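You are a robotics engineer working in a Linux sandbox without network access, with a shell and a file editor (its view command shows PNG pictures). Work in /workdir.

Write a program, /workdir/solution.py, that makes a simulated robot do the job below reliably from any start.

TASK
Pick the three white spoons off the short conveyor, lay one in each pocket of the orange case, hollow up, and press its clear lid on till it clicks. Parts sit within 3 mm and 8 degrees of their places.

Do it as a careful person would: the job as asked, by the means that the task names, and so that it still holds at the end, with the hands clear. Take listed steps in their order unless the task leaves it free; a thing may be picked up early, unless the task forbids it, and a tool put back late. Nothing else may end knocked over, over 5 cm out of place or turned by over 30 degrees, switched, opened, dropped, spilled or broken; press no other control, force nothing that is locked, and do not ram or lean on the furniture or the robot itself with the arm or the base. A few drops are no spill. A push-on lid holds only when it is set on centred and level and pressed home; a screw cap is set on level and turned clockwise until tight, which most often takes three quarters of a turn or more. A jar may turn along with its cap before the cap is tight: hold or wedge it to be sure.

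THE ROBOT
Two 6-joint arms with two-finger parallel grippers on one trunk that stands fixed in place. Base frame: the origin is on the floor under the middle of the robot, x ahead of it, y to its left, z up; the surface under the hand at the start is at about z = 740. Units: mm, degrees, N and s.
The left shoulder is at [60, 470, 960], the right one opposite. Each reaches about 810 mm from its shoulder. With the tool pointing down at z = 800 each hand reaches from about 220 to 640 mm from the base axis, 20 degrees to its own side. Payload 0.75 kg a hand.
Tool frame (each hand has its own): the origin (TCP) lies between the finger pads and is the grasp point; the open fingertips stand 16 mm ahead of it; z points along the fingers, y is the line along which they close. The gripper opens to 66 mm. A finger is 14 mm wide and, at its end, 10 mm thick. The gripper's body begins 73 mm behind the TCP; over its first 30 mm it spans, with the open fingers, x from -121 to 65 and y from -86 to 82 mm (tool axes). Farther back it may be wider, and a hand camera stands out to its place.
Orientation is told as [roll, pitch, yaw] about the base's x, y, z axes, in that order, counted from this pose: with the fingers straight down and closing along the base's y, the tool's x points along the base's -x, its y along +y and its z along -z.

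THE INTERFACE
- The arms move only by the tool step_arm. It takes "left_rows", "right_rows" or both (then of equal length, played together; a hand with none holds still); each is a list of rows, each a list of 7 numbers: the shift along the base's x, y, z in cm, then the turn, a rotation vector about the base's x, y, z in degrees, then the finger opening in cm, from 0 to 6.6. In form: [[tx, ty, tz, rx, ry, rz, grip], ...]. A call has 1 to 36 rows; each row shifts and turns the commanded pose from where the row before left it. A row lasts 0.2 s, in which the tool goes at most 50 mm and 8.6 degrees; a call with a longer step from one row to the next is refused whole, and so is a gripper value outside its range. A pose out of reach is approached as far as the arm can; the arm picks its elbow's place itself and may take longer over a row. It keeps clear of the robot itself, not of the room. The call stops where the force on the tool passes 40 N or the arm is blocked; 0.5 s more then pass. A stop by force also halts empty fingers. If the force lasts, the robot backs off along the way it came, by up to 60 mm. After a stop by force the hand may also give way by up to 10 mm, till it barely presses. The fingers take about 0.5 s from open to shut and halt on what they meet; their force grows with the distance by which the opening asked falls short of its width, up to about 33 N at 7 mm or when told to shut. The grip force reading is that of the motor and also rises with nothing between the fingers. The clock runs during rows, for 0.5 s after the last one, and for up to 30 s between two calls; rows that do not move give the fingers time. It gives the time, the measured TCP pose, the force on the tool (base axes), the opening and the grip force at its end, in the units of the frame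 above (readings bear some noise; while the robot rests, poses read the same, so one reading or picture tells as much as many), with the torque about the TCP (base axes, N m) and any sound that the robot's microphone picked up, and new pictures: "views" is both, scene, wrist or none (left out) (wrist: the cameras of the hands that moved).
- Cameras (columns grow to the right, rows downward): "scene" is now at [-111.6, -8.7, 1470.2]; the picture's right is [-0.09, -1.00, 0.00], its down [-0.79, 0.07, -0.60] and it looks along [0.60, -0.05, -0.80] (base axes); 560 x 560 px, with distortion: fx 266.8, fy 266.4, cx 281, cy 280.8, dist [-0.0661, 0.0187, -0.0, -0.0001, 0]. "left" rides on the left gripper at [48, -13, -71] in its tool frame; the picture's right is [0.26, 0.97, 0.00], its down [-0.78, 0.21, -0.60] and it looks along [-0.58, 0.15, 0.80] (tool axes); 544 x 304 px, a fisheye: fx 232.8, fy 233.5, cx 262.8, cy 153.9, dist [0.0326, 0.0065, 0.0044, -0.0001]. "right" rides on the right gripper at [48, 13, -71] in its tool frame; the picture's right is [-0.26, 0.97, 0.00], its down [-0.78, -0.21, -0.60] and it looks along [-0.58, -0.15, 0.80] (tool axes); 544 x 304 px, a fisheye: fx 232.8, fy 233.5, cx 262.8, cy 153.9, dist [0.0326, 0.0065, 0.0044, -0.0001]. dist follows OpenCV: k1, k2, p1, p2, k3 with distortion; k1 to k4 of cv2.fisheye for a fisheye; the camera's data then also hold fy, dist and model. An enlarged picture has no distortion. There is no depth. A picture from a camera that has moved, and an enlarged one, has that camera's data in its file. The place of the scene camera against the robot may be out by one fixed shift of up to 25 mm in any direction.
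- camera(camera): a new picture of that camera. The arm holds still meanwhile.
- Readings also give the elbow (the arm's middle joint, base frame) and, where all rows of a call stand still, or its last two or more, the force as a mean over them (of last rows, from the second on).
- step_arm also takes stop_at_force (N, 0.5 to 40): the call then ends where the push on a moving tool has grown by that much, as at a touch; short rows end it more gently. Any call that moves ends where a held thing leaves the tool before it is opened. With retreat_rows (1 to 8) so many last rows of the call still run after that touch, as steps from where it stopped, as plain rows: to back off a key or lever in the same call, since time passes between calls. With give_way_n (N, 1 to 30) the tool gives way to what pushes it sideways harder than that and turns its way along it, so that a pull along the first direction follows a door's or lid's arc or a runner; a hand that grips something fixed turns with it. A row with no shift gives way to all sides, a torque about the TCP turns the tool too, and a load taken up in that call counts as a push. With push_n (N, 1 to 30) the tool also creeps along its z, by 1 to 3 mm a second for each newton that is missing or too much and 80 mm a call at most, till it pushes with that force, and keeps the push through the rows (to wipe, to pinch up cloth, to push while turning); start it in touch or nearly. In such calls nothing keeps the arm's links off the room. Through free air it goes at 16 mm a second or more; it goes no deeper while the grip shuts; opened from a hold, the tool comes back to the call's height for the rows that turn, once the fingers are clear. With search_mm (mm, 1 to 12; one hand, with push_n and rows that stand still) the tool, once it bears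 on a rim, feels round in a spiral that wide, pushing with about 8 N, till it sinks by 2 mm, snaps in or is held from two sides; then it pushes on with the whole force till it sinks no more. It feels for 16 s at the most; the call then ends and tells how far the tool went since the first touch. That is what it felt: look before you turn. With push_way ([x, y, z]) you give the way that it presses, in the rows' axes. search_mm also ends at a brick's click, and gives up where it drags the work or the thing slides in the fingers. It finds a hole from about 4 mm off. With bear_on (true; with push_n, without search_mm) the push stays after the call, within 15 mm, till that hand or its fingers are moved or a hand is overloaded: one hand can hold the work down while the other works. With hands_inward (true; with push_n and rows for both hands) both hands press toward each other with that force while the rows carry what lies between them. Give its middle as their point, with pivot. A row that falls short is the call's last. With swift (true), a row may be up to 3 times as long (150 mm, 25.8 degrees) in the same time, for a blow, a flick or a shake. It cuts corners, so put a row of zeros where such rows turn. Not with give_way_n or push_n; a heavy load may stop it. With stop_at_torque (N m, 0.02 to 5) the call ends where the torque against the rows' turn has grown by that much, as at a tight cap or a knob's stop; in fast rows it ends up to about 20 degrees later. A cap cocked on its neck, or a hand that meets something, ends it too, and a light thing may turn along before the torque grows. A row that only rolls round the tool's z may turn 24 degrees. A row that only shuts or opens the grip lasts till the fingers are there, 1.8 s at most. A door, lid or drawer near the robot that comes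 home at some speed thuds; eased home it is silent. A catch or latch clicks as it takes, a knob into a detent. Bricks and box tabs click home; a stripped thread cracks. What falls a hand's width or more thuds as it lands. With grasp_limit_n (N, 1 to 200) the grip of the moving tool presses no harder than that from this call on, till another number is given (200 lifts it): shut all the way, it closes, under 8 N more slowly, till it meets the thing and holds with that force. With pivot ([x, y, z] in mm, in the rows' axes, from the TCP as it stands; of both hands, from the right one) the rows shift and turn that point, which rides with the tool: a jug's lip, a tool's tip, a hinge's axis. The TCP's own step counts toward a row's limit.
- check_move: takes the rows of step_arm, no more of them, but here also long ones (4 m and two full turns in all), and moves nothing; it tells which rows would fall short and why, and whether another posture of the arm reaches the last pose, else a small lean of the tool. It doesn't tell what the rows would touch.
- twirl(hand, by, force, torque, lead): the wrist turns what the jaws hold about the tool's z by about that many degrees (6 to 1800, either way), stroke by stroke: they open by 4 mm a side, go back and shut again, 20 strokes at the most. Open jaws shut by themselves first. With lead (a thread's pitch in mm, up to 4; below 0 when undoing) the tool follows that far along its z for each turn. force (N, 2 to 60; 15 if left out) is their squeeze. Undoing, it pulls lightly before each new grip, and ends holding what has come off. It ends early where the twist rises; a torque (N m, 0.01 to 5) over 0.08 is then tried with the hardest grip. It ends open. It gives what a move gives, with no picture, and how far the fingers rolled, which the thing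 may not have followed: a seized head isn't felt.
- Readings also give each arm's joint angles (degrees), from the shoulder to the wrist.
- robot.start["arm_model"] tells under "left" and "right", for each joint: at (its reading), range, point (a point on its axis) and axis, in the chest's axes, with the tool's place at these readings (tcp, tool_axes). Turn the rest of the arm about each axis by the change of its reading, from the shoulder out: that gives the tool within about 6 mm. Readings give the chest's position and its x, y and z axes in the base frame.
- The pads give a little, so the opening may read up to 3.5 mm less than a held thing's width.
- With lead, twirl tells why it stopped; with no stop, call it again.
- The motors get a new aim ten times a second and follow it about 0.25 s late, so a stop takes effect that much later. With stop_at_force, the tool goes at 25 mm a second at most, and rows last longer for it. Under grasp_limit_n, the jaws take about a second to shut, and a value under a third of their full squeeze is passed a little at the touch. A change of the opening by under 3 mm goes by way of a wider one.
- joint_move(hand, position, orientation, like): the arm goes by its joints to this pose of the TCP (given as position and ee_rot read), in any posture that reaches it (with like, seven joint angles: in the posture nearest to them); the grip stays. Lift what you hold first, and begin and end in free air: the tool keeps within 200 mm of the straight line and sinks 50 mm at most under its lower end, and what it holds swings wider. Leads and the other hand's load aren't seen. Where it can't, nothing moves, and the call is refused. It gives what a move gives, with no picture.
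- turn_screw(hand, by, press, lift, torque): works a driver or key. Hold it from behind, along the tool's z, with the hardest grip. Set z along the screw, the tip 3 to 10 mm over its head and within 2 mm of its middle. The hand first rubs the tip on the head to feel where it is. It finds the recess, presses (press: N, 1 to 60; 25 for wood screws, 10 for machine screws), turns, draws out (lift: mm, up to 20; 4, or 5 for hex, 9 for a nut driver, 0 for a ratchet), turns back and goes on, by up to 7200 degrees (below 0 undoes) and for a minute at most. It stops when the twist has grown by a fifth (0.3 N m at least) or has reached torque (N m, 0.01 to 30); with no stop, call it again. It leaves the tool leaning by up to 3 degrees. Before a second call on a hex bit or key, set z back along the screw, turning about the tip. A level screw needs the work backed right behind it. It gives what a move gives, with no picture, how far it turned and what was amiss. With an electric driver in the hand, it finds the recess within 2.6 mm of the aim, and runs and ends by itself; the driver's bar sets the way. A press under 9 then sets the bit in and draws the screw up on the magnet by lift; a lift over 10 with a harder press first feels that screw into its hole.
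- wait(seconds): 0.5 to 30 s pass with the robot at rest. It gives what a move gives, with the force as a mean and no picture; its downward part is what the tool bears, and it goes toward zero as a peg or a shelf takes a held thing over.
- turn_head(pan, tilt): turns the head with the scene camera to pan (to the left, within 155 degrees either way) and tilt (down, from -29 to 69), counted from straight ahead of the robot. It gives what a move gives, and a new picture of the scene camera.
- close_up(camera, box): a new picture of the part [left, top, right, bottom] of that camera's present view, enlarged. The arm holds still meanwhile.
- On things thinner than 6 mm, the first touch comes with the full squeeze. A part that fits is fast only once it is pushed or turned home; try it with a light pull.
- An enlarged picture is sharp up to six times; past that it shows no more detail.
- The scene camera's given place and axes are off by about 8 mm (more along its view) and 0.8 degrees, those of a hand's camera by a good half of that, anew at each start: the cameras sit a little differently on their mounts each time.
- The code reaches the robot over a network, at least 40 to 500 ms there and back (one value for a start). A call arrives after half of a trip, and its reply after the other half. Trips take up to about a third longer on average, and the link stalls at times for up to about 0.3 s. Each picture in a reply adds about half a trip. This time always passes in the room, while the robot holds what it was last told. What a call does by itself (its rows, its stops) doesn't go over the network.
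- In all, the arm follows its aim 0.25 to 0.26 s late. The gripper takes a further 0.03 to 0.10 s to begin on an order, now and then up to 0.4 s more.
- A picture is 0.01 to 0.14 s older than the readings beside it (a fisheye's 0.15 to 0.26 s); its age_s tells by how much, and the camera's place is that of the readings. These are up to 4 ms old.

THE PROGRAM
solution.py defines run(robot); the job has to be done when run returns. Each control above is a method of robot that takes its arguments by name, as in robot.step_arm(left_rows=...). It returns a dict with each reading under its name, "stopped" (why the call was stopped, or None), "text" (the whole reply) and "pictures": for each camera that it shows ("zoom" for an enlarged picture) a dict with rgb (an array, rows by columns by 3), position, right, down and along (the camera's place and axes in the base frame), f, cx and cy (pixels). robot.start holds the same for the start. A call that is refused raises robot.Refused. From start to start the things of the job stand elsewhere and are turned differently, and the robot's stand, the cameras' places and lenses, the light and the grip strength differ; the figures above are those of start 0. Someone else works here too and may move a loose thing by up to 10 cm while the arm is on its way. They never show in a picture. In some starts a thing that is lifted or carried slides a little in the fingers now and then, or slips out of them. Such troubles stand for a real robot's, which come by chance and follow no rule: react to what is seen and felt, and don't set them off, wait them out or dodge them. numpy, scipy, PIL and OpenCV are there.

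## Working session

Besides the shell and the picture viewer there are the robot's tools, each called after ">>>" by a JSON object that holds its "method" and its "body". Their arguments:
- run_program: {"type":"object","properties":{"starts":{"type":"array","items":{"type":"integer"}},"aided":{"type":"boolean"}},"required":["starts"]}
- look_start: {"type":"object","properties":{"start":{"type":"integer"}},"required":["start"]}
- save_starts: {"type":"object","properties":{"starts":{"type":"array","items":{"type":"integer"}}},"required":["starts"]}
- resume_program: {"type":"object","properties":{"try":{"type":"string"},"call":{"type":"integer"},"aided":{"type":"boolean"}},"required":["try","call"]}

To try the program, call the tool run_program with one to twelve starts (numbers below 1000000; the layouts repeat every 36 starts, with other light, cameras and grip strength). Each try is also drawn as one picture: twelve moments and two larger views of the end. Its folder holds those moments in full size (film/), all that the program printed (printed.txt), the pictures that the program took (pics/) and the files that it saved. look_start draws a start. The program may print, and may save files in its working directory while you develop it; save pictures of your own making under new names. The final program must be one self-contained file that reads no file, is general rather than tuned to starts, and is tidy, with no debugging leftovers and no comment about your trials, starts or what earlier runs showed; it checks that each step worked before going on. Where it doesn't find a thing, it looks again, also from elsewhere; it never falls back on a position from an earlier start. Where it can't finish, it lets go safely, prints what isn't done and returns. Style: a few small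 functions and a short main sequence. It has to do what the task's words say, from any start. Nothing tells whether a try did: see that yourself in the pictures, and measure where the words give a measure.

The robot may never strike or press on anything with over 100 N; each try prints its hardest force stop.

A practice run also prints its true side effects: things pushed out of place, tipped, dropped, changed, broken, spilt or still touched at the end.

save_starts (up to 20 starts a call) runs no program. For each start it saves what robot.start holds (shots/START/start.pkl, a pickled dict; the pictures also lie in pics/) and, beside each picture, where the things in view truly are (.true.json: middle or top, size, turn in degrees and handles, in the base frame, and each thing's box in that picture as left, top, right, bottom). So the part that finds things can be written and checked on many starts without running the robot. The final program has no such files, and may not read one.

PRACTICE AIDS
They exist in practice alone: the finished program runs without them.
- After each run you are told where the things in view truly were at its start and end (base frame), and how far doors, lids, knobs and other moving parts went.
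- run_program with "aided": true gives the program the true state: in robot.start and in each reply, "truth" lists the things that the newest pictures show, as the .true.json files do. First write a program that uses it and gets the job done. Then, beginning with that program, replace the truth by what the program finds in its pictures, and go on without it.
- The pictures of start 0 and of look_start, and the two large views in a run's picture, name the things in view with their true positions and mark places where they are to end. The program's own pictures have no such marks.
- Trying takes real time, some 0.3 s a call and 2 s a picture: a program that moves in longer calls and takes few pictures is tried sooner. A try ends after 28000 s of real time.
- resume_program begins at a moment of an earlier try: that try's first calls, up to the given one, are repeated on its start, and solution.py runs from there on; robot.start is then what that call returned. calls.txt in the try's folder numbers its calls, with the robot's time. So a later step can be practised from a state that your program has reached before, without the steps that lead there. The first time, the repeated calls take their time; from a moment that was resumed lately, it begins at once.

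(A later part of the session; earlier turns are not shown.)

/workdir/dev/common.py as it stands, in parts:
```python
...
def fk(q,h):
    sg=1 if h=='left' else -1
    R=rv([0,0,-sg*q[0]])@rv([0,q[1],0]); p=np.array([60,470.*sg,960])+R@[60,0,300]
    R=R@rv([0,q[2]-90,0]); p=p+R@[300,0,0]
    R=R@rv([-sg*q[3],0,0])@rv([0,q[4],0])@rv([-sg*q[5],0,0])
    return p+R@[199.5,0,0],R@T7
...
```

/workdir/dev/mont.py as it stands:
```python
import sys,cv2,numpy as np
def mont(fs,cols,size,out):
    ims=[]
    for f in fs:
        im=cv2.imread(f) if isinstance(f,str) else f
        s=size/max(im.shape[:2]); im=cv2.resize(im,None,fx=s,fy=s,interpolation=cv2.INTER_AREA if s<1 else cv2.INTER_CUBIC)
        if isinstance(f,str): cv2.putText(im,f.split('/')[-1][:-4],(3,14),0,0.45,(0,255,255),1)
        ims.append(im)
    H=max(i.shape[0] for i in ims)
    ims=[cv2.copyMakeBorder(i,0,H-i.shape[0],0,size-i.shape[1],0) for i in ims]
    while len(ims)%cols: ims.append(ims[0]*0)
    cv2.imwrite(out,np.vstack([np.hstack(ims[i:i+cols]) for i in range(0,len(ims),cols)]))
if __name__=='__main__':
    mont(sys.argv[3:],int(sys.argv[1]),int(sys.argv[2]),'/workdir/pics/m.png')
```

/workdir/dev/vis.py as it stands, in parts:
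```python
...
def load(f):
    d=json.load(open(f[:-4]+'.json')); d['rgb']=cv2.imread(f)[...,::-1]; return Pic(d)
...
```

View /workdir/pics/m.png

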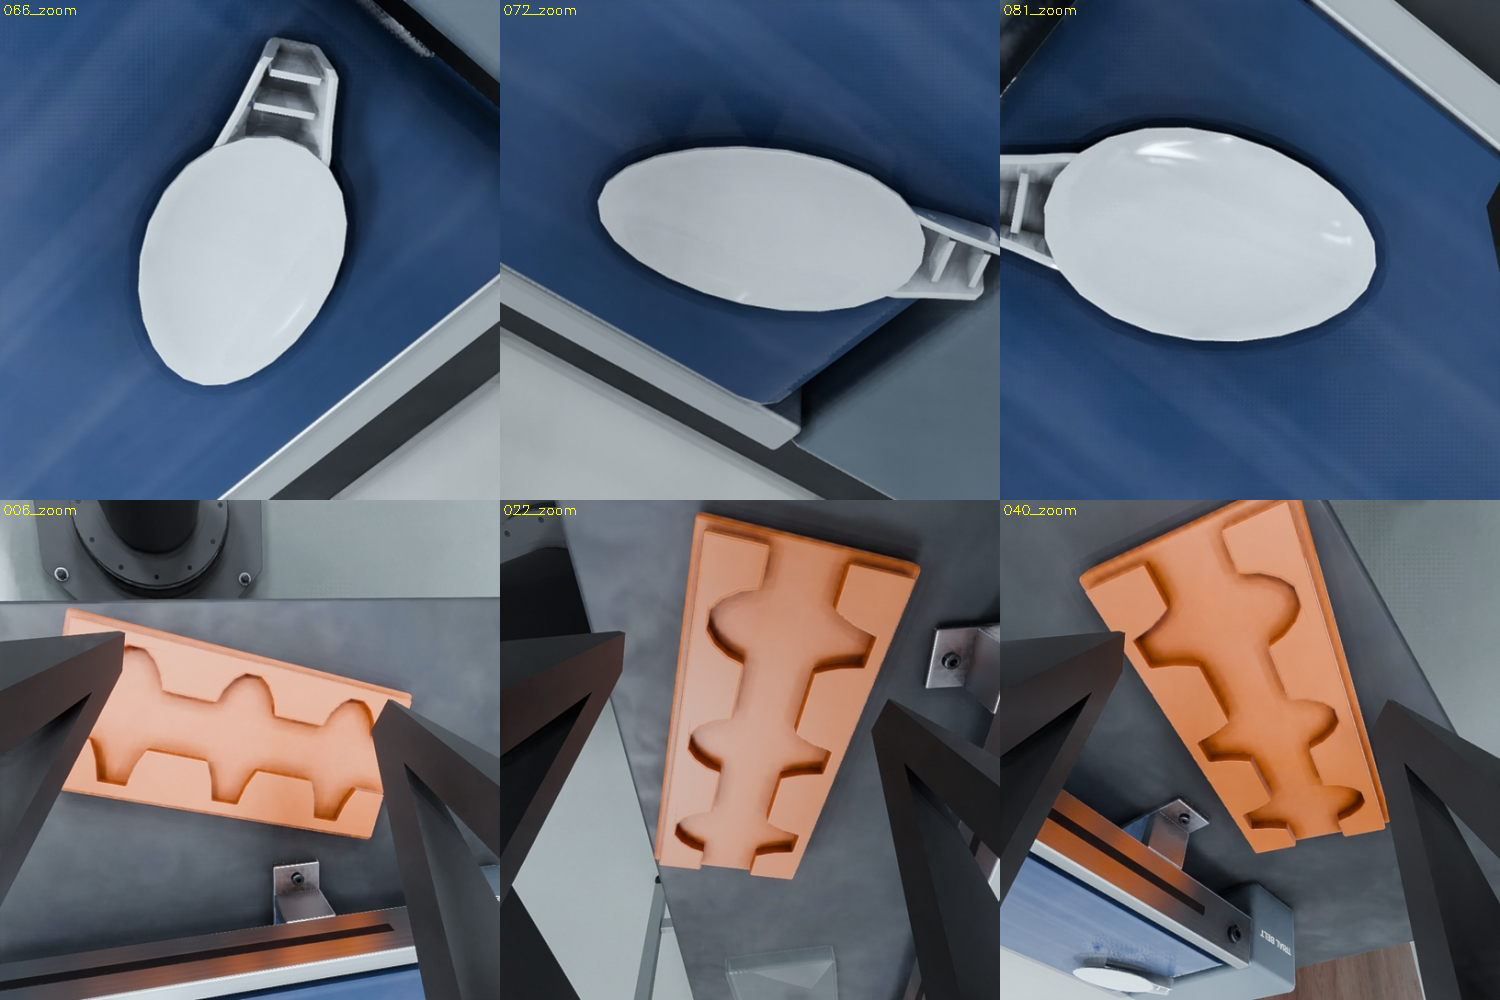

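```bash
cd /workdir; cat > dev/core.py <<'EOF'
import cv2
import numpy as np
from numpy.linalg import inv, norm
from scipy.ndimage import map_coordinates
from scipy.optimize import least_squares
from scipy.spatial.transform import Rotation


def frame(place=(0, 0, 0), turn=(0, 0, 0)):
    T = np.eye(4)
    T[:3, :3] = cv2.Rodrigues(np.radians(np.array(turn, float)))[0]
    T[:3, 3] = place
    return T


def turned(x=0, y=0, z=0):
    return frame(turn=(x, y, z))


def apply(T, points):
    return np.asarray(points) @ T[..., :3, :3].swapaxes(-1, -2) + T[..., None, :3, 3]


def nudge(T, d):
    """T shifted by d[:3] and turned about its own origin by d[3:], both in the base's axes."""
    N = turned(*d[3:]) @ T
    N[:3, 3] = T[:3, 3] + d[:3]
    return N


def gap(A, B):
    """The nudge that takes A to B."""
    return np.r_[B[:3, 3] - A[:3, 3], Rotation.from_matrix(B[:3, :3] @ A[:3, :3].T).as_rotvec(degrees=True)]


def raised(T, height):
    return frame((0, 0, height)) @ T


def forward(q, side):
    return (frame((60, 470 * side, 960), (0, 0, -side * q[0])) @ turned(y=q[1])
            @ frame((60, 0, 300), (0, q[2] - 90, 0)) @ frame((300, 0, 0), (-side * q[3], 0, 0))
            @ turned(y=q[4]) @ turned(x=-side * q[5]) @ frame((199.5, 0, 0), (0, 90, 0)))


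def inverse(T, side):
    """Joint angles for one tool pose or for a stack of them."""
    x, y, z = np.moveaxis(T[..., :3, 3] - 199.5 * T[..., :3, 2] - (60, 470 * side, 960), -1, 0)
    upper, slant, d = np.hypot(60, 300), np.arctan2(60, 300), np.sqrt(x * x + y * y + z * z)
    pan = np.arctan2(y, x)
    lift = np.arccos(z / d) - np.arccos(np.clip((60 ** 2 + d * d) / (2 * upper * d), -1, 1))
    bend = np.arccos(np.clip((d * d - upper ** 2 - 300 ** 2) / (600 * upper), -1, 1))
    s, c = np.sin(lift + bend), np.cos(lift + bend)
    forearm = [(s * np.cos(pan), s * np.sin(pan), c), (-np.sin(pan), np.cos(pan), 0 * c),
               (-c * np.cos(pan), -c * np.sin(pan), s)]
    a, b, c = (np.einsum("i...,...ij->j...", np.array(axis), T[..., :3, :3]) for axis in forearm)
    return np.degrees(np.stack([-side * pan, lift - slant, bend + slant, -side * np.arctan2(b[2], -c[2]),
                                np.arccos(np.clip(a[2], -1, 1)), -side * np.arctan2(a[1], -a[0])], -1))


BACKLASH = np.array([.3, .7, .45, .2, .4, .33])


class Arm:
    def __init__(self, robot, name):
        self.robot, self.name, self.side = robot, name, 1 if name == "left" else -1
        self.offsets, self.slack, self.opening = np.zeros(6), np.zeros(6), 66
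        self.read(robot.start)

    def read(self, reply):
        self.reply = reply
        self.angles = np.delete(reply[self.name + "_joint angles"], 2)
        self.width = reply[self.name + "_gripper_width"]
        self.reading = frame(reply[self.name + "_position"]) @ turned(y=180)
        self.reading[:3, :3] = (Rotation.from_euler("xyz", reply[self.name + "_ee_rot"], degrees=True).as_matrix()
                                @ self.reading[:3, :3])

    @property
    def pose(self):
        return forward(self.angles + self.offsets, self.side) @ inv(forward(self.angles, self.side)) @ self.reading

    def follow(self, path, **options):
        """Run through joint waypoints, the first being the present one, taking up the joints' backlash."""
        aims = [forward(path[0] - self.offsets + self.slack, self.side)]
        for before, q in zip(path, path[1:]):
            self.slack = np.where(abs(q - before) > .03, np.sign(q - before) * BACKLASH, self.slack)
            aims.append(forward(q - self.offsets + self.slack, self.side))
        rows = [[*map(float, gap(A, B) / (10, 10, 10, 1, 1, 1)), self.opening / 10]
                for A, B in zip(aims, aims[1:] + aims[-1:])]
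        for i in range(0, len(rows), 36):
            self.read(self.robot.step_arm(**{self.name + "_rows": rows[i:i + 36]}, **options))
            if self.reply["stopped"]:
                return False
        return True

    def swing(self, goal):
        start, end = inverse(self.pose, self.side), inverse(goal, self.side)
        count = int(abs(end - start) @ (2, 2, 1.5, 1, 1, 1) / 7) + 2
        return self.follow(np.linspace(start, end, count + 1))

    def move(self, goal, step=12, **options):
        start = self.pose
        d = gap(start, goal)
        count = int(max(norm(d[:3]) / step, norm(d[3:]) / 4)) + 1
        return self.follow(inverse(np.array([nudge(start, d * t) for t in np.linspace(0, 1, count + 1)]), self.side), **options)

    def settle(self, goal, within=.5):
        for _ in range(5):
            d = gap(self.pose, goal)
            if norm(d[:3]) < within and norm(d[3:]) < within or not self.move(goal):
                return

    def grip(self, opening, **options):
        self.opening = opening
        self.read(self.robot.step_arm(**{self.name + "_rows": [[0] * 6 + [opening / 10]] * 2}, **options))
EOF
cat > dev/spy.py <<'EOF'
import pickle
LOG=[]
class Spy:
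    def __init__(s,r): s._r=r; s.start=r.start; s.Refused=r.Refused; s.n=0; LOG.append(('start',{},r.start))
    def __getattr__(s,k):
        f=getattr(s._r,k)
        def g(**kw):
            r=f(**kw); s.n+=1; LOG.append((k,kw,r)); return r
        return g
def save(): pickle.dump(LOG,open('log.pkl','wb'))
def thing(st,name): return [t for t in st['truth'] if t['name']==name]
np.set_printoptions(suppress=True,precision=2,linewidth=200)
def show(a,tag,goal=None):
    r=a.reply
    print(len(LOG)-1,tag,'t',r['time_s'],'p',a.pose[:3,3].round(1),'err',gap(goal,a.pose).round(1) if goal is not None else '','F',r[a.name+'_ft_force'],'w',a.width,r[a.name+'_gripper_force'],r.get('stopped') or '',{k:v for k,v in r.items() if 'sound' in k or 'heard' in k} or '')
EOF
python3 - <<'EOF'
import sys; sys.path.insert(0,'/workdir/dev')
from core import *
import common,pickle,json
for side,h in((1,'left'),(-1,'right')):
    q=np.array([53.3,49.3,49,19.1,105,40]); T=forward(q,side); p,R=common.fk(q,h); print(abs(T[:3,3]-p).max(),abs(T[:3,:3]-R).max(),inverse(T,side),inverse(np.array([T,T]),side).shape)
print(pickle.load(open('/workdir/dev/X.pkl','rb'))[1])
for t in json.load(open('/workdir/shots/1/pics/000_scene.true.json'))['things']: print(t['name'],t['centre'],t['yaw'])
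L=pickle.load(open('/workdir/runs/006_start1/log.pkl','rb')); print(L[0][1].keys()); print(L[0][1]['text'])
EOF
```

```text
1.1368683772161603e-13 2.220446049250313e-16 [ 53.3  49.3  49.   19.1 105.   40. ] (2, 6)
1.1368683772161603e-13 2.220446049250313e-16 [ 53.3  49.3  49.   19.1 105.   40. ] (2, 6)
{'left': array([ 2.09706613,  0.21613876,  0.04450136, -4.88583077, -1.41244727,
        0.70131458,  0.49694499, -1.41553682, -3.94302024,  0.02286992,
        0.1985394 , -0.01477661]), 'right': array([ 0.21701756, -0.01855596, -0.25001963,  1.75661696, -1.93595584,
       -3.53526794, -0.87357092, -3.17164817,  4.91629238, -0.41734312,
       -0.21132984, -0.06180712])}
spoon case [325.0, 54.0, 750.0] 75.0
long spoon [504.0, 137.0, 814.0] -62.0
long spoon [481.0, -85.0, 814.0] 162.0
long spoon [519.0, -179.0, 814.0] 132.0
case lid [341.0, -258.0, 757.0] 95.0
long scorched spoon [500.0, -300.0, 814.0] -160.0
long scorched spoon [505.0, -5.0, 814.0] 38.0
dict_keys(['stopped', 'text', 'time_s', 'left_position', 'left_ee_rot', 'left_ft_force', 'left_wrist_torque', 'left_gripper_width', 'left_gripper_force', 'left_joint angles', 'left_elbow', 'right_position', 'right_ee_rot', 'right_ft_force', 'right_wrist_torque', 'right_gripper_width', 'right_gripper_force', 'right_joint angles', 'right_elbow', "left joints allow a turn about the tool's z of", 'chest position', 'chest axes', 'head pan, tilt', 'truth', 'pictures'])
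time_s: 5.8
left_position: [398.8, 147.5, 1045.2]
left_ee_rot: [0.3, -44.0, -11.4]
left_ft_force: [3.8, -6.9, 0.7]
left_wrist_torque: [0.06, 0.05, 0.01]
left_gripper_width: 66.0
left_gripper_force: 0.0
left_joint angles: [55.6, 1.5, 0.0, 101.9, -39.8, 49.7, 63.4]
left_elbow: [96.6, 414.0, 1260.6]
right_position: [342.5, -240.3, 1059.6]
right_ee_rot: [-0.8, 1.0, 0.1]
right_ft_force: [-0.5, -0.5, 0.0]
right_wrist_torque: [0.02, -0.12, -0.02]
right_gripper_width: 66.1
right_gripper_force: 0.1
right_joint angles: [39.1, 1.7, 0.0, 88.0, 0.0, 91.6, 39.0]
right_elbow: [113.9, -427.1, 1260.2]
left joints allow a turn about the tool's z of: [240.0, -110.0]
chest position: [-0.1, -0.1, 959.9]
chest axes: [[1.0, 0.0, 0.0], [0.0, 1.0, 0.0], [0.0, 0.0, 1.0]]
head pan, tilt: [-16.3, 58.8]
```

```bash
cd /workdir; cat > dev/e6.py <<'EOF'
X1={'left':[2.1,.22,.04,-4.89,-1.41,.7],'right':[.22,-.02,-.25,1.76,-1.94,-3.54]}
def grasp(x,z,lean,flip,yaw=0): return frame((x,0,z))@turned(z=180*flip+yaw)@turned(y=180+lean)@frame((-3,0,-17.3))
def run(robot):
    robot=Spy(robot)
    try: main(robot)
    finally: save()
def zoom(robot,a,box=(113,4,413,304)): robot.close_up(camera=a.name,box=list(box))
def fine(a,goal,tag):
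    for i in range(4):
        a.move(goal); show(a,tag,goal); d=gap(a.pose,goal)
        if norm(d[:3])<.5 and norm(d[3:])<.5: break
def carry(robot,a,S,P,G,w0):
    a.opening=w0
    print('q',inverse(S@G,a.side),inverse(P@G,a.side))
    a.swing(raised(S@G,70)); show(a,'swing',raised(S@G,70))
    a.move(raised(S@G,18)); show(a,'down',raised(S@G,18))
    fine(a,raised(S@G,14),'over'); zoom(robot,a)
    fine(a,S@G,'at')
    zoom(robot,a)
    a.grip(0); show(a,'shut',S@G); zoom(robot,a)
    a.move(raised(S@G,60)); show(a,'up',raised(S@G,60)); zoom(robot,a)
    top=raised(P@G,max(880-P[2,3],0)); a.swing(top); show(a,'swing',top); zoom(robot,a)
    a.move(raised(P@G,25)); show(a,'down',raised(P@G,25))
    fine(a,raised(P@G,15),'over'); zoom(robot,a)
    fine(a,raised(P@G,1),'at'); zoom(robot,a)
def main(robot):
    L,R=Arm(robot,'left'),Arm(robot,'right')
    for a in(L,R): a.offsets=np.array(X1[a.name])
    park={a:frame((380,330*a.side,1050),(0,0,-30*a.side))@turned(y=135) for a in(L,R)}
    R.swing(park[R])
    C=frame((325,54,740),(0,0,75))
    for a,(x,y,yaw),k,lean,flip in((L,(504,137,-62),1,0,0),(R,(519,-179,132),0,0,1),(R,(481,-85,162),-1,0,1)):
        S=frame((x,y,810),(0,0,yaw)); P=C@frame((60*k,0,13),(0,0,90)); G=grasp(3.5,2,lean,flip)
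        best=None
        for lean in(0,10,-10,20,-20,30,-30):
            for flip in(0,1):
                G=grasp(3.5,2+5*abs(np.sin(np.radians(lean))),lean,flip); q=inverse(np.array([S@G,P@G]),a.side)
                if best is None and (q[:,2]>28).all() and (abs(q[:,5])<165).all() and (q[:,4]<118).all() and (q[:,1]<68).all(): best=G; print('lean',lean,flip)
        if best is None: print('no way'); continue
        G=best
        carry(robot,a,S,P,G,54)
        a.grip(42); show(a,'open',P@G); zoom(robot,a)
        a.move(raised(P@G,130)); zoom(robot,a)
        if a is L: a.swing(park[a])
    robot.close_up(camera='scene',box=[180,180,380,380])
EOF
cat dev/core.py dev/spy.py dev/e6.py > solution.py
```

```text
(no output)
```

>>> {"method": "run_program", "body": {"starts": [1], "aided": true}}

```text
start 1: the program ran to its end; ended at 181 s after 107 calls; force stops 0; side effects: none; picture: runs/010_start1/film.png
truly, at the start (base frame, mm): spoon case middle [325.0, 54.0, 750.0], turned 75.0 degrees; long spoon middle [504.0, 137.0, 814.0], turned -62.0 degrees; long spoon middle [481.0, -85.0, 814.0], turned 162.0 degrees; long spoon middle [519.0, -179.0, 814.0], turned 132.0 degrees; case lid middle [341.0, -258.0, 757.0], turned 95.0 degrees; long scorched spoon middle [500.0, -300.0, 814.0], turned -160.0 degrees; long scorched spoon middle [505.0, -5.0, 814.0], turned 38.0 degrees
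truly, at the end (base frame, mm): spoon case middle [324.0, 55.0, 750.0], turned 75.0 degrees; long spoon middle [330.0, 115.0, 759.0], turned 162.0 degrees; long spoon middle [523.0, -136.0, 814.0], turned 11.0 degrees; long spoon middle [328.0, 51.0, 761.0], turned 173.0 degrees; case lid middle [341.0, -258.0, 757.0], turned 95.0 degrees; long scorched spoon middle [505.0, -5.0, 814.0], turned 38.0 degrees; long scorched spoon middle [500.0, -300.0, 814.0], turned -160.0 degrees; door lever middle [672.0, 562.0, 1021.0], turned to -0.0 degrees (shut 0.0, open 40.0)
truly, parts that move: door lever turns from 0 (shut) to 40 (open) degrees: -0 at the start, -0 to -0 on the way, -0 at the end
0.3  1.3 -1.6  0.6  0.2 -0.1] F [13.2, 11.4, 0.1] w 54.5 0.0  
75 down t 142.8 p [473.2 -84.2 851. ] err [-1.7 -1.2  3.7  0.6 -0.  -0.2] F [1.9, 2.2, 2.0] w 54.5 0.1  
76 over t 144.0 p [473.8 -85.5 842.7] err [-1.  -2.5 -0.6 -0.6  0.5 -0.2] F [-9.5, -10.3, 0.4] w 54.5 0.1  
77 over t 145.1 p [475.5 -80.1 843.2] err [ 0.7  2.9 -0.1  0.6 -0.3  0.3] F [6.9, 6.5, -1.0] w 54.5 0.1  
78 over t 146.3 p [473.7 -83.9 843.5] err [-1.2 -0.9  0.2 -0.6  0.2 -0. ] F [7.3, 7.5, -0.8] w 54.5 0.0  
79 over t 147.5 p [475.5 -81.3 843.8] err [ 0.7  1.7  0.5  0.5 -0.1  0. ] F [1.9, 1.8, -1.7] w 54.5 0.1  
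81 at t 149.3 p [476.1 -83.  829.1] err [ 1.2  0.  -0.2  0.1 -0.3 -0. ] F [1.0, 1.9, 2.2] w 54.5 0.0  
82 at t 150.5 p [473.5 -84.8 828.9] err [-1.4 -1.8 -0.4 -0.6  0.7 -0.4] F [-10.3, -10.2, 0.2] w 54.5 0.1  
83 at t 151.7 p [475.9 -82.7 826.4] err [ 1.1  0.3 -2.9  0.1 -0.3  0.5] F [6.1, 6.4, -2.8] w 54.5 0.0  
84 at t 152.9 p [474.2 -82.7 829.7] err [-0.6  0.2  0.4  0.2  0.  -0.1] F [3.6, 2.4, -4.6] w 54.5 0.1  
86 shut t 154.7 p [473.7 -82.4 831.8] err [-1.2  0.6  2.5  0.2  0.2 -0.3] F [-1.8, -2.7, -0.1] w 32.2 23.0  
88 up t 157.1 p [475.6 -82.2 886.1] err [ 0.8  0.8 -3.2 -0.3  0.2  0.3] F [0.4, -0.8, -3.4] w 32.2 22.5  
90 swing t 159.3 p [451.1 -62.  890.1] err [147.9 -59.7  -9.2  -0.2  -0.5  -2.6] F [-9.2, -8.9, -1.6] w 0.2 18.3 stopped in row 5 (right hand): the held thing left the tool; the commanded pose is now the measured one 
92 down t 163.9 p [306.5  -6.4 793.3] err [ 3.3 -4.2 -4.  -0.3  0.2 -0.5] F [1.2, 1.6, 2.4] w 0.2 17.9  
93 over t 165.1 p [304.2  -2.5 786.9] err [ 1.1 -0.2 -0.4  0.2 -0.3  0.2] F [-3.1, -6.2, 2.0] w 0.2 17.8  
94 over t 166.2 p [302.3  -4.2 786.5] err [-0.9 -1.9 -0.8 -0.6  0.1  0.2] F [-3.3, -4.8, 1.4] w 0.2 18.2  
95 over t 167.4 p [303.1   0.3 787.2] err [-0.1  2.6 -0.1  0.6 -0.2 -0.1] F [1.6, 4.1, -3.9] w 0.2 17.6  
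96 over t 168.6 p [303.2  -4.2 787.4] err [ 0.  -1.9  0.1 -0.4  0.2  0.5] F [0.1, 1.5, -3.1] w 0.2 18.4  
98 at t 170.4 p [304.8  -3.  772.8] err [ 1.6 -0.7 -0.5  0.3 -0.3 -0.3] F [1.6, 0.5, 2.8] w 0.2 18.1  
99 at t 171.6 p [302.4  -3.2 773.1] err [-0.8 -0.9 -0.2 -0.7  0.6  0. ] F [-3.2, -6.0, 1.0] w 0.2 17.5  
100 at t 172.8 p [304.4  -0.8 771.8] err [ 1.2  1.5 -1.5  0.5 -0.3 -0.1] F [6.0, 9.8, -4.2] w 0.2 18.3  
101 at t 173.9 p [301.6  -5.2 772.9] err [-1.6 -2.9 -0.4 -0.6  0.4 -0.1] F [3.9, 7.0, -4.1] w 0.2 18.0  
103 open t 176.6 p [301.6  -4.9 773.1] err [-1.6 -2.7  0.8 -0.5  0.4 -0.1] F [0.7, 1.5, 0.5] w 41.5 0.1
```

```bash
cd /workdir; head -62 runs/010_start1/printed.txt | cut -c1-230; ls runs/010_start1/pics | grep zoom.png | tr '\n' ' '; python3 dev/mont.py 6 300 runs/010_start1/pics/*_zoom.png
```

```text
lean 0 0
q [ 37.15  50.76  53.63   0.    75.62 -24.85] [  52.42   35.62   95.45    0.     48.93 -142.58]
4 swing t 19.4 p [504.9 132.8 892.7] err [-2.2  1.5 -6.6 -0.2  2.1  0.4] F [-9.7, 7.2, -1.8] w 54.2 0.2  
5 down t 21.1 p [504.6 133.9 847. ] err [-2.4  2.7 -0.3 -0.  -0.2 -0.1] F [0.8, -0.6, 1.8] w 54.2 0.0  
6 over t 22.3 p [504.6 130.1 844.1] err [-2.5 -1.1  0.8  0.4  0.4 -0.3] F [-10.7, 7.7, -0.7] w 54.2 0.2  
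7 over t 23.5 p [508.9 129.9 843.1] err [ 1.8 -1.4 -0.2 -0.4 -0.5  0.1] F [9.9, -6.4, -0.8] w 54.2 0.1  
8 over t 24.9 p [505.7 133.9 841.2] err [-1.4  2.6 -2.1  0.5  0.6 -0.3] F [8.5, -6.5, -1.3] w 54.2 0.1  
9 over t 26.1 p [510.6 126.8 848.8] err [ 3.5 -4.5  5.5 -0.8 -0.8  0.2] F [2.7, -0.9, -1.0] w 54.2 0.1  
11 at t 28.0 p [505.8 135.3 825.6] err [-1.2  4.  -3.7  0.3  0.3  0.1] F [2.6, -2.8, 5.1] w 54.2 0.1  
12 at t 29.2 p [505.  131.4 829.2] err [-2.   0.2 -0.1  0.4  0.6  0.2] F [-10.8, 7.3, 0.5] w 54.2 0.0  
13 at t 30.4 p [508.7 129.5 826.9] err [ 1.7 -1.7 -2.4 -0.3 -0.4 -0.3] F [11.2, -8.5, -2.6] w 54.2 0.1  
14 at t 31.5 p [505.9 134.1 827.7] err [-1.1  2.8 -1.6  0.4  0.6  0.3] F [10.8, -7.1, -1.5] w 54.2 0.1  
16 shut t 33.8 p [504.5 134.7 828.1] err [-2.5  3.4 -1.2  0.7  0.9  0.5] F [3.5, -5.0, -0.2] w 32.3 22.7  
18 up t 36.5 p [511.3 130.9 890.4] err [ 4.2 -0.4  1.1 -0.2 -0.5 -0. ] F [0.2, -0.1, -4.1] w 32.4 23.1  
21 swing t 47.1 p [335.2 110.8 903.7] err [ 0.9 -2.9  4.4  0.8  2.9 -0.1] F [5.8, -6.7, -1.4] w 32.3 23.0  
23 down t 50.3 p [332.6 117.  797.5] err [-1.6  3.3  0.2  0.2  0.2  0.1] F [1.6, -1.2, 2.5] w 32.3 22.7  
24 over t 51.5 p [335.8 112.8 787.8] err [ 1.5 -0.8  0.5 -0.5 -0.4 -0.1] F [-0.6, 3.1, 1.4] w 32.3 22.9  
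25 over t 52.6 p [331.8 116.2 787.7] err [-2.4  2.6  0.4  0.6  0.6  0.2] F [-4.2, 6.0, 1.2] w 32.3 22.9  
26 over t 53.8 p [335.4 111.5 786.6] err [ 1.2 -2.2 -0.7 -0.2 -0.5 -0.5] F [-4.6, 5.3, 2.0] w 32.3 23.3  
27 over t 55.0 p [333.6 115.9 786.2] err [-0.7  2.2 -1.1  0.4  0.7  0.5] F [5.0, -5.9, -4.0] w 32.3 23.0  
29 at t 56.8 p [333.5 111.9 774.9] err [-0.8 -1.7  1.6 -0.3 -0.6 -0.3] F [0.9, -0.9, 3.5] w 32.3 23.2  
30 at t 58.0 p [333.4 114.1 773.7] err [-0.9  0.5  0.4  0.1  0.4 -0.2] F [-5.1, 4.5, 1.2] w 32.3 23.1  
31 at t 59.2 p [336.5 112.4 772.6] err [ 2.3 -1.3 -0.7 -0.1 -0.5  0.4] F [-3.2, 6.0, 2.1] w 32.3 23.3  
32 at t 60.4 p [331.7 114.9 773.2] err [-2.6  1.3 -0.1  0.3  0.3 -0.1] F [5.1, -6.2, -4.7] w 32.3 22.9  
34 open t 62.2 p [330.2 116.3 773.6] err [-4.1  2.7  1.3  0.7  0.7 -0.2] F [1.6, -1.1, -3.0] w 42.2 0.1  
lean 0 0
q [ 33.05  46.2   62.38   0.    71.43 -98.95] [  63.8    62.95   40.78    0.     76.27 -101.2 ]
41 swing t 93.8 p [ 513.  -176.8  890.3] err [-1.6 -2.6 -9.  -0.6  2.  -0.3] F [-8.9, -6.2, -1.1] w 53.9 0.0  
42 down t 95.6 p [ 516.8 -173.8  846.1] err [ 2.1  0.3 -1.2  0.2 -0.3 -0.1] F [1.7, 1.5, 2.7] w 53.9 0.0  
43 over t 96.8 p [ 513.8 -174.3  841.1] err [-0.9 -0.2 -2.2 -0.1 -0.   0.2] F [4.0, 2.5, 2.0] w 53.9 0.2  
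44 over t 98.0 p [ 512.4 -174.7  843.4] err [-2.3 -0.6  0.1 -0.3  0.6 -0. ] F [-8.6, -5.3, -0.6] w 53.9 0.0  
45 over t 99.1 p [ 516.4 -173.3  843.3] err [ 1.7  0.8  0.   0.2 -0.6  0. ] F [1.3, 0.0, 2.5] w 53.9 0.1  
46 over t 100.3 p [ 513.8 -174.   843.3] err [-0.8  0.1 -0.  -0.   0.3  0.2] F [-5.4, -3.6, 1.2] w 53.9 0.0  
48 at t 102.1 p [ 515.9 -174.3  832. ] err [ 1.2 -0.1  2.7  0.  -0.6 -0.4] F [1.1, 1.0, 2.9] w 53.9 0.0  
49 at t 103.3 p [ 513.4 -174.2  829.6] err [-1.3 -0.   0.3  0.   0.3  0.3] F [-5.9, -3.7, 0.7] w 53.9 0.0  
50 at t 104.5 p [ 516.1 -174.5  828.4] err [ 1.5 -0.3 -0.9 -0.1 -0.3 -0.2] F [-9.8, -5.3, 0.9] w 53.9 0.1  
51 at t 105.7 p [ 511.7 -174.6  826.9] err [-3.  -0.4 -2.4 -0.   0.4  0.2] F [11.1, 7.2, -2.8] w 53.9 0.1  
53 shut t 107.5 p [ 509.3 -175.4  827.4] err [-5.3 -1.2 -1.9 -0.4  1.2  0.2] F [2.5, 1.3, 0.0] w 32.3 23.2  
55 up t 110.1 p [ 517.3 -172.2  889.1] err [ 2.6  2.  -0.2 -0.1 -0.4 -0. ] F [-0.9, -0.5, -4.4] w 32.3 23.1  
57 swing t 116.4 p [322.6  54.8 900. ] err [ 3.8 -0.9  0.7  0.3 -0.2  0.4] F [-6.7, -13.8, -1.4] w 32.3 22.8  
59 down t 119.6 p [319.7  53.9 797.2] err [ 1.  -1.8 -0.1  0.6 -0.3 -0.4] F [1.7, 1.9, 2.2] w 32.3 22.9  
60 over t 120.8 p [316.7  54.3 787.3] err [-2.  -1.4  0.  -0.7  0.4  0. ] F [-7.2, -14.4, 1.3] w 32.3 23.2  
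61 over t 122.0 p [319.3  57.9 785.8] err [ 0.6  2.2 -1.5  0.5 -0.2  0.2] F [5.1, 12.4, -3.0] w 32.3 22.9  
62 over t 123.2 p [317.9  52.1 785.1] err [-0.8 -3.6 -2.2 -0.9  0.5 -0.2] F [3.4, 6.7, -2.8] w 32.3 22.9  
63 over t 124.4 p [320.1  58.1 787.1] err [ 1.4  2.4 -0.2  0.8 -0.3  0.1] F [0.0, 1.4, -3.1] w 32.3 22.9  
65 at t 126.2 p [319.2  55.5 778.4] err [ 0.5 -0.2  5.1  0.4 -0.4 -0.1] F [2.1, 1.6, 2.0] w 32.3 22.7  
66 at t 127.4 p [318.   55.4 774.5] err [-0.8 -0.3  1.2 -0.2  0.3 -0.1] F [-5.6, -12.6, 4.1] w 32.3 22.8  
67 at t 128.6 p [318.6  57.1 773.8] err [-0.2  1.4  0.5  0.2  0.   0.5] F [2.9, 4.4, -0.5] w 32.3 22.2  
68 at t 129.8 p [319.1  56.1 772.9] err [ 0.3  0.4 -0.4  0.  -0.2 -0.4] F [0.3, 2.3, -0.9] w 32.3 22.5  
70 open t 131.4 p [319.5  55.9 773. ] err [ 0.7  0.2  0.7  0.  -0.3 -0.4] F [0.8, 2.1, -1.0] w 42.5 0.0  
lean 0 0
q [  43.01   52.55   50.15    0.     77.3  -118.99] [  62.53   48.21   70.34    0.     61.45 -102.47]
74 swing t 140.8 p [474.5 -81.7 897.7] err [-0.3  1.3 -1.6  0.6  0.2 -0.1] F [13.2, 11.4, 0.1] w 54.5 0.0  
75 down t 142.8 p [473.2 -84.2 851. ] err [-1.7 -1.2  3.7  0.6 -0.  -0.2] F [1.9, 2.2, 2.0] w 54.5 0.1  
76 over t 144.0 p [473.8 -85.5 842.7] err [-1.  -2.5 -0.6 -0.6  0.5 -0.2] F [-9.5, -10.3, 0.4] w 54.5 0.1  
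77 over t 145.1 p [475.5 -80.1 843.2] err [ 0.7  2.9 -0.1  0.6 -0.3  0.3] F [6.9, 6.5, -1.0] w 54.5 0.1  
78 over t 146.3 p [473.7 -83.9 843.5] err [-1.2 -0.9  0.2 -0.6  0.2 -0. ] F [7.3, 7.5, -0.8] w 54.5 0.0  
79 over t 147.5 p [475.5 -81.3 843.8] err [ 0.7  1.7  0.5  0.5 -0.1  0. ] F [1.9, 1.8, -1.7] w 54.5 0.1  
81 at t 149.3 p [476.1 -83.  829.1] err [ 1.2  0.  -0.2  0.1 -0.3 -0. ] F [1.0, 1.9, 2.2] w 54.5 0.0  
82 at t 150.5 p [473.5 -84.8 828.9] err [-1.4 -1.8 -0.4 -0.6  0.7 -0.4] F [-10.3, -10.2, 0.2] w 54.5 0.1  
83 at t 151.7 p [475.9 -82.7 826.4] err [ 1.1  0.3 -2.9  0.1 -0.3  0.5] F [6.1, 6.4, -2.8] w 54.5 0.0  
84 at t 152.9 p [474.2 -82.7 829.7] err [-0.6  0.2  0.4  0.2  0.  -0.1] F [3.6, 2.4, -4.6] w 54.5 0.1  
013_zoom.png 019_zoom.png 021_zoom.png 024_zoom.png 028_zoom.png 035_zoom.png 041_zoom.png 044_zoom.png 046_zoom.png 061_zoom.png 067_zoom.png 069_zoom.png 072_zoom.png 075_zoom.png 082_zoom.png 087_zoom.png 090_zoom.png 092_zoom.png 100_zoom.png 106_zoom.png 108_zoom.png 110_zoom.png 113_zoom.png 120_zoom.png 125_zoom.png 128_zoom.png 130_zoom.png 131_zoom.png 
```

View /workdir/pics/m.png

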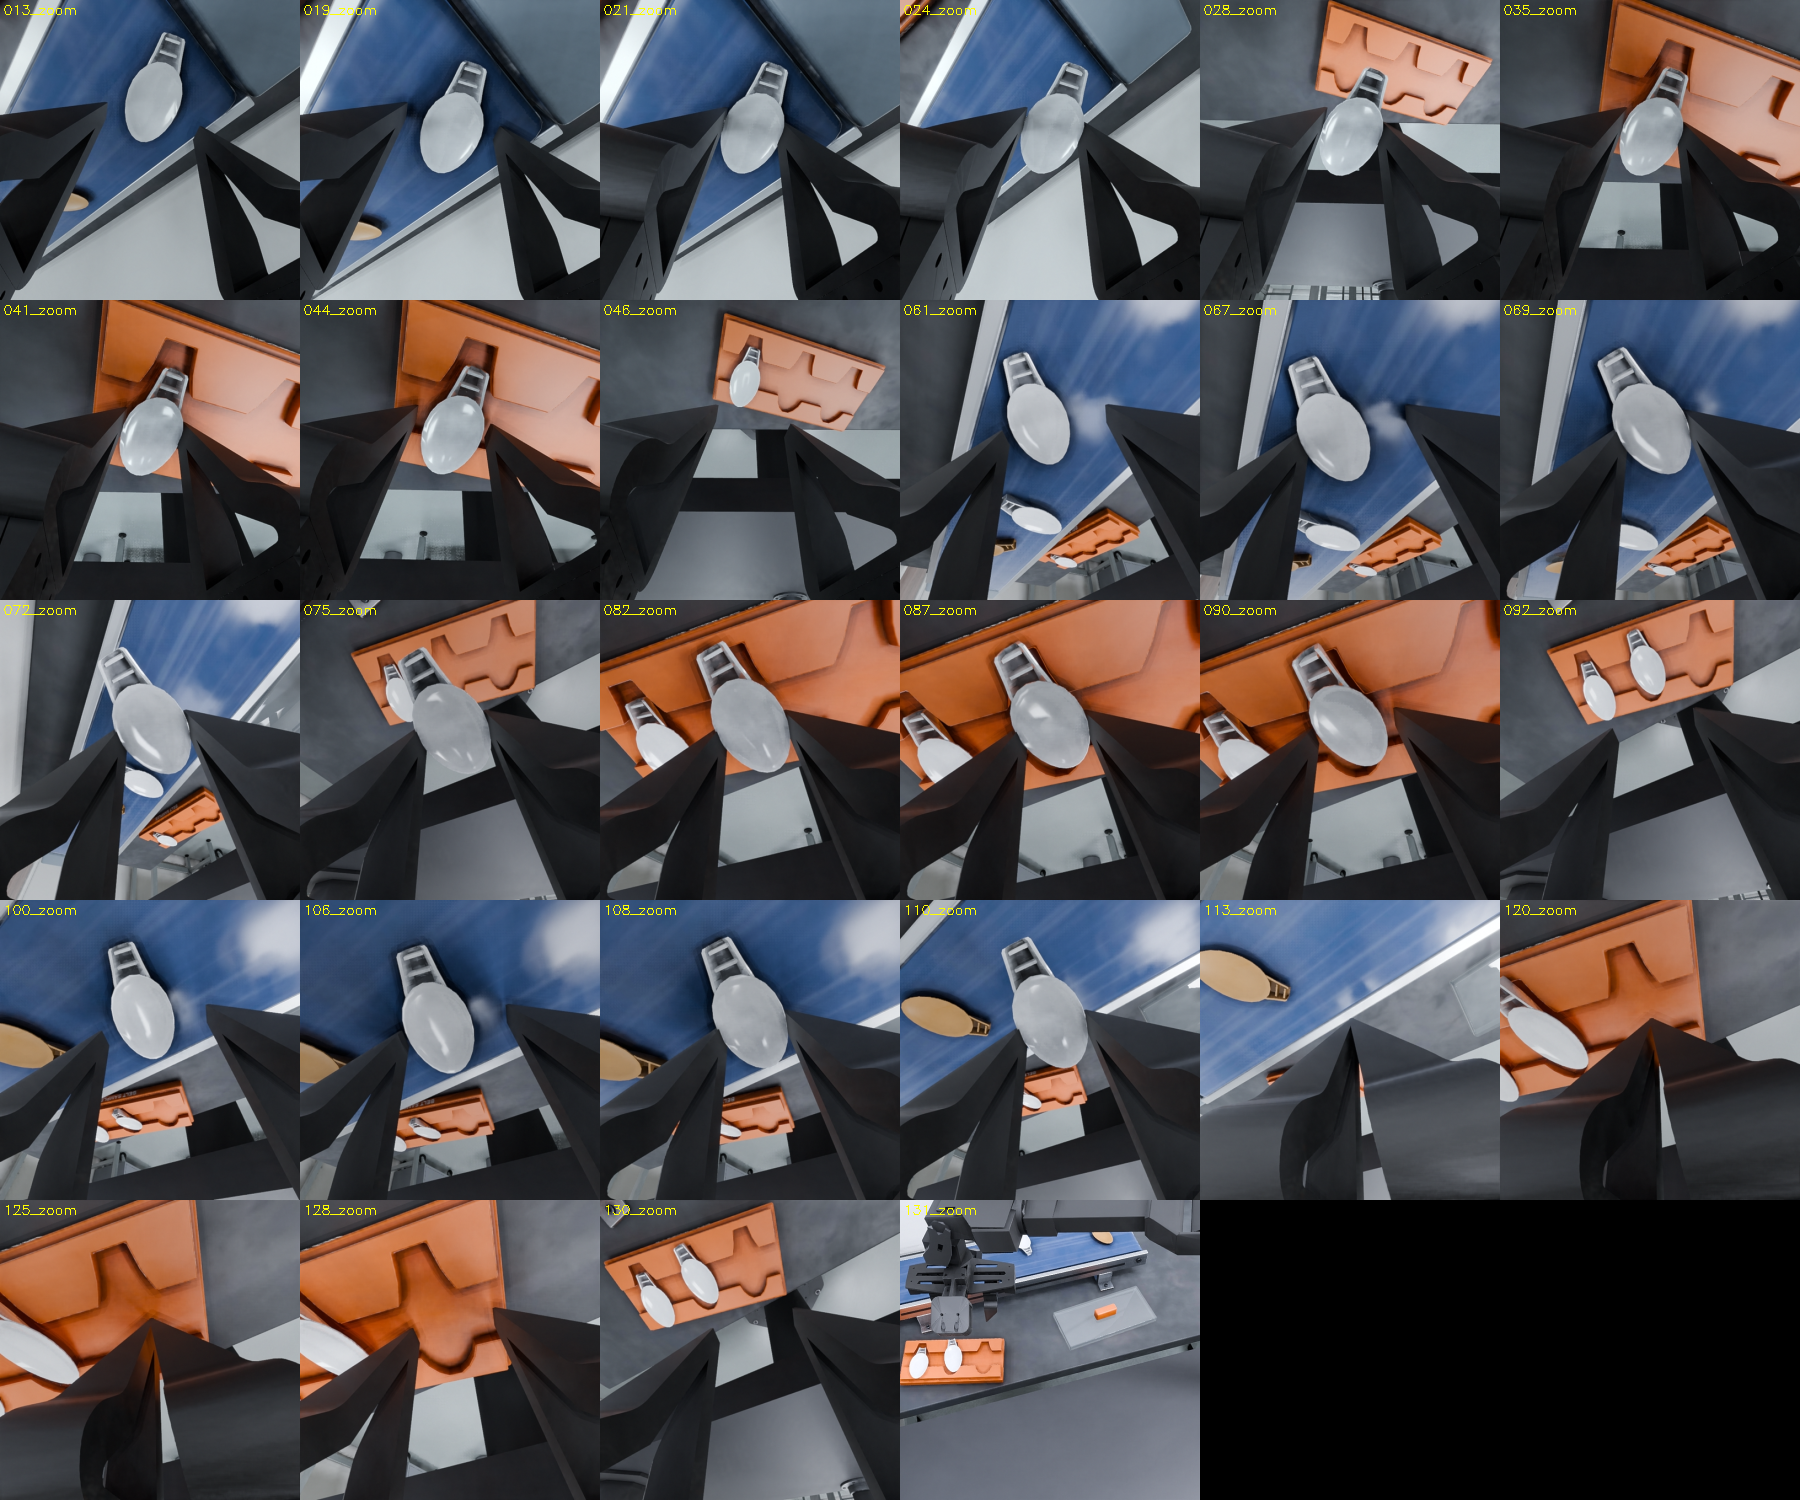

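```bash
cd /workdir; cat > dev/dyn.py <<'EOF'
import sys,pickle
from core import *
np.set_printoptions(suppress=True,precision=2,linewidth=220)
def rd(r,h):
    T=frame(r[h+'_position'])@turned(y=180); T[:3,:3]=Rotation.from_euler('xyz',r[h+'_ee_rot'],degrees=True).as_matrix()@T[:3,:3]; return T
def jac(q,side):
    T=forward(q,side); return np.array([gap(T,forward(q+e*.01,side))*100*[.18/np.pi,.18/np.pi,.18/np.pi,1,1,1] for e in np.eye(6)]).T
def series(run,h):
    L=pickle.load(open(f'/workdir/runs/{run}/log.pkl','rb')); side=1 if h=='left' else -1
    C=frame(L[0][2][h+'_position'])@turned(y=180); out=[]
    for i,(k,kw,r) in enumerate(L):
        if k=='step_arm' and h+'_rows' in kw:
            cs=[]
            for row in kw[h+'_rows']: C=nudge(C,np.array(row[:6])*[10,10,10,1,1,1]); cs.append(inverse(C,side))
            if r['stopped']: break
        elif k=='wait': cs=[]
        else: continue
        q=inverse(rd(r,h),side); tau=jac(q,side).T@np.r_[r[h+'_ft_force'],r[h+'_wrist_torque']]
        out.append(dict(i=i,t=r['time_s'],c=inverse(C,side),q=q,tau=tau,cs=cs))
    return out
if __name__=='__main__':
    S=series(sys.argv[1],sys.argv[2])
    for a,b in zip(S,S[1:]): print(b['i'],b['t'],'dc',b['c']-a['c'],'dq',b['q']-a['q'],'lag',b['c']-b['q'],'tau',b['tau'])
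EOF
cd dev; python3 dyn.py 010_start1 left | cut -c1-210
```

```text
4 19.4 dc [-0.68  0.93 -0.67  0.14 -0.21 -2.32] dq [-0.6   1.06 -0.93  0.26  0.05 -2.22] lag [-0.23 -0.43  0.47 -0.02 -1.76 -0.53] tau [-0.01  1.86  3.26 -0.19  2.48  0.05]
5 21.1 dc [ 1.12  1.02  7.72 -1.9  -9.4   0.91] dq [  0.46  -0.01   8.82  -1.53 -10.53   0.1 ] lag [ 0.43  0.6  -0.64 -0.39 -0.64  0.28] tau [ 0.   -1.06 -0.74  0.09 -0.15  0.  ]
6 22.3 dc [ 0.04  1.38 -2.8   0.46  1.47  0.11] dq [ 0.31  1.43 -2.16  0.    1.39  0.12] lag [ 0.16  0.54 -1.28  0.07 -0.56  0.27] tau [ 0.19  1.79  3.56 -0.05  2.54 -0.04]
7 23.5 dc [-0.86 -1.47  1.21  0.06 -1.57 -0.  ] dq [-0.27 -0.    0.2   0.08 -1.29  0.11] lag [-0.42 -0.92 -0.27  0.06 -0.83  0.15] tau [-0.36 -0.81 -2.77 -0.04 -2.26 -0.08]
8 24.9 dc [-0.   -0.1   0.13  0.    1.35 -0.8 ] dq [-0.1   0.04  0.26 -0.08  1.04 -0.51] lag [-0.32 -1.07 -0.41  0.14 -0.51 -0.14] tau [ 0.04 -0.55 -2.48  0.04 -2.18  0.04]
9 26.1 dc [ 0.71 -0.08 -1.08  0.02 -1.31  1.06] dq [ 0.21 -0.06 -1.36  0.23 -0.52  0.63] lag [ 0.18 -1.09 -0.13 -0.07 -1.3   0.29] tau [-0.45  0.35 -0.32 -0.17 -0.46 -0.05]
11 28.0 dc [-0.69  2.19  3.16 -0.56 -1.89 -0.91] dq [-0.34  0.55  3.49 -0.22 -2.49 -0.41] lag [-0.18  0.55 -0.46 -0.42 -0.7  -0.21] tau [ 0.37 -3.15 -2.33  0.38 -0.55  0.03]
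12 29.2 dc [ 0.83  0.34 -2.28  0.43  1.45  0.83] dq [ 0.36  0.48 -1.63  0.04  1.47  0.47] lag [ 0.3   0.4  -1.1  -0.03 -0.73  0.15] tau [ 0.44  1.3   3.3  -0.04  2.52 -0.09]
13 30.4 dc [-0.72 -1.57  1.26  0.04 -1.69 -0.98] dq [-0.08  0.18  0.1   0.02 -1.45 -0.6 ] lag [-0.33 -1.35  0.05 -0.01 -0.97 -0.22] tau [ 0.03 -0.3  -3.01  0.16 -2.74  0.04]
14 31.5 dc [-0.03 -0.38  0.23 -0.04  1.41  0.98] dq [-0.19 -0.29  0.4  -0.01  1.07  0.4 ] lag [-0.17 -1.44 -0.12 -0.03 -0.62  0.36] tau [-0.35 -0.97 -3.23 -0.1  -2.71 -0.07]
16 33.8 dc [0. 0. 0. 0. 0. 0.] dq [ 0.02 -0.03 -0.03  0.02  0.49  0.26] lag [-0.19 -1.41 -0.1  -0.05 -1.11  0.1 ] tau [ 1.12 -0.65 -1.53  0.38 -1.15 -0.06]
18 36.5 dc [ 0.1  -2.69 -7.57  0.05  8.2  -1.06] dq [-0.07 -2.58 -7.16 -0.09  8.07 -0.58] lag [-0.02 -1.53 -0.5   0.1  -0.98 -0.39] tau [-0.08  2.25  1.13 -0.06 -0.09  0.06]
20 44.9 dc [  12.77  -20.01   34.72    2.39  -11.48 -102.35] dq [  12.41  -20.03   33.39    2.54  -11.04 -102.33] lag [ 0.34 -1.51  0.84 -0.05 -1.43 -0.41] tau [-0.09 -0.29 -2.65  0.13 -1.85  0.05]
21 47.1 dc [  2.22  -3.33   5.66  -0.19  -1.65 -16.77] dq [  2.39  -3.55   5.78  -0.54  -1.61 -16.62] lag [ 0.17 -1.29  0.72  0.3  -1.46 -0.56] tau [-0.29  0.22 -2.23  0.08 -1.73  0.05]
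23 50.3 dc [  0.7    9.27   9.55  -2.35 -19.86   2.08] dq [  0.56   7.58  10.02  -1.85 -19.7    1.41] lag [ 0.31  0.4   0.25 -0.19 -1.62  0.11] tau [-0.21 -1.34 -1.25  0.   -0.3  -0.02]
24 51.5 dc [ 0.12  1.57 -1.38 -0.06 -1.41  0.02] dq [ 0.04  1.39 -0.28 -0.1  -2.12 -0.11] lag [ 0.39  0.59 -0.85 -0.15 -0.91  0.24] tau [-0.62 -0.12  0.78 -0.29  0.57 -0.02]
25 52.6 dc [ 0.08  0.16 -0.22  0.44  1.55  0.14] dq [ 0.07  0.02 -0.02  0.18  1.5   0.22] lag [ 0.39  0.73 -1.06  0.11 -0.87  0.17] tau [-0.11  0.64  2.48 -0.23  1.38 -0.05]
26 53.8 dc [-0.01  0.17 -0.19 -0.5  -1.59 -0.78] dq [ 0.18  0.34 -0.38 -0.49 -1.27 -0.17] lag [ 0.2   0.57 -0.87  0.09 -1.19 -0.44] tau [0.15 0.4  2.34 0.07 1.5  0.02]
27 55.0 dc [-0.75 -1.59  1.08  0.72  1.31  0.81] dq [-0.42  0.02  0.07  0.77  1.18  0.06] lag [-0.12 -1.04  0.14  0.04 -1.06  0.31] tau [-0.06  0.34 -2.2  -0.06 -1.67 -0.09]
29 56.8 dc [ 0.83  2.86  0.35 -0.82 -3.37  0.01] dq [ 0.58  1.15  0.56 -0.83 -3.03  0.33] lag [ 0.12  0.66 -0.07  0.05 -1.41  0.  ] tau [-0.03 -1.72 -1.22  0.04 -0.17 -0.04]
30 58.0 dc [-0.93  0.35 -1.19  0.82  1.29 -0.93] dq [-0.4   0.29 -0.29  0.77  0.83 -0.75] lag [-0.41  0.72 -0.96  0.11 -0.94 -0.18] tau [0.47 0.61 2.29 0.13 1.26 0.08]
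31 59.2 dc [ 0.67  0.06  0.02 -0.79 -1.16  1.13] dq [ 0.08  0.26 -0.24 -0.78 -0.73  1.14] lag [ 0.18  0.51 -0.71  0.1  -1.37 -0.19] tau [-0.5   0.31  2.18 -0.21  1.35 -0.03]
32 60.4 dc [-0.02 -1.61  1.14  0.86  1.2  -1.36] dq [ 0.13 -0.34  0.54  0.5   0.67 -0.67] lag [ 0.03 -0.75 -0.11  0.46 -0.83 -0.88] tau [-0.12  0.5  -2.24 -0.01 -1.74  0.01]
34 62.2 dc [0. 0. 0. 0. 0. 0.] dq [-0.02 -0.08  0.06  0.17  0.55 -0.21] lag [ 0.05 -0.67 -0.17  0.29 -1.38 -0.67] tau [-0.27  0.9  -0.16 -0.15 -0.48  0.01]
36 65.8 dc [ -0.14 -12.34  -7.74  -0.24  18.21   0.21] dq [ -0.08 -11.66  -7.87  -0.04  18.57  -0.16] lag [-0.01 -1.35 -0.03  0.09 -1.74 -0.31] tau [-0.15  1.18  0.32 -0.04 -0.38  0.03]
38 74.2 dc [-19.13 -29.48  24.01   4.12 -19.42  80.69] dq [-18.77 -30.12  23.06   3.91 -19.21  80.2 ] lag [-0.37 -0.71  0.93  0.29 -1.95  0.18] tau [ 0.36  0.32 -1.49  0.1  -1.03 -0.1 ]
39 79.8 dc [-12.78 -18.77  14.91   4.11 -11.44  49.76] dq [-12.72 -19.35  14.94   3.61 -11.53  50.41] lag [-0.42 -0.13  0.89  0.79 -1.86 -0.47] tau [ 0.19 -0.09 -1.74  0.1  -0.85 -0.09]
```

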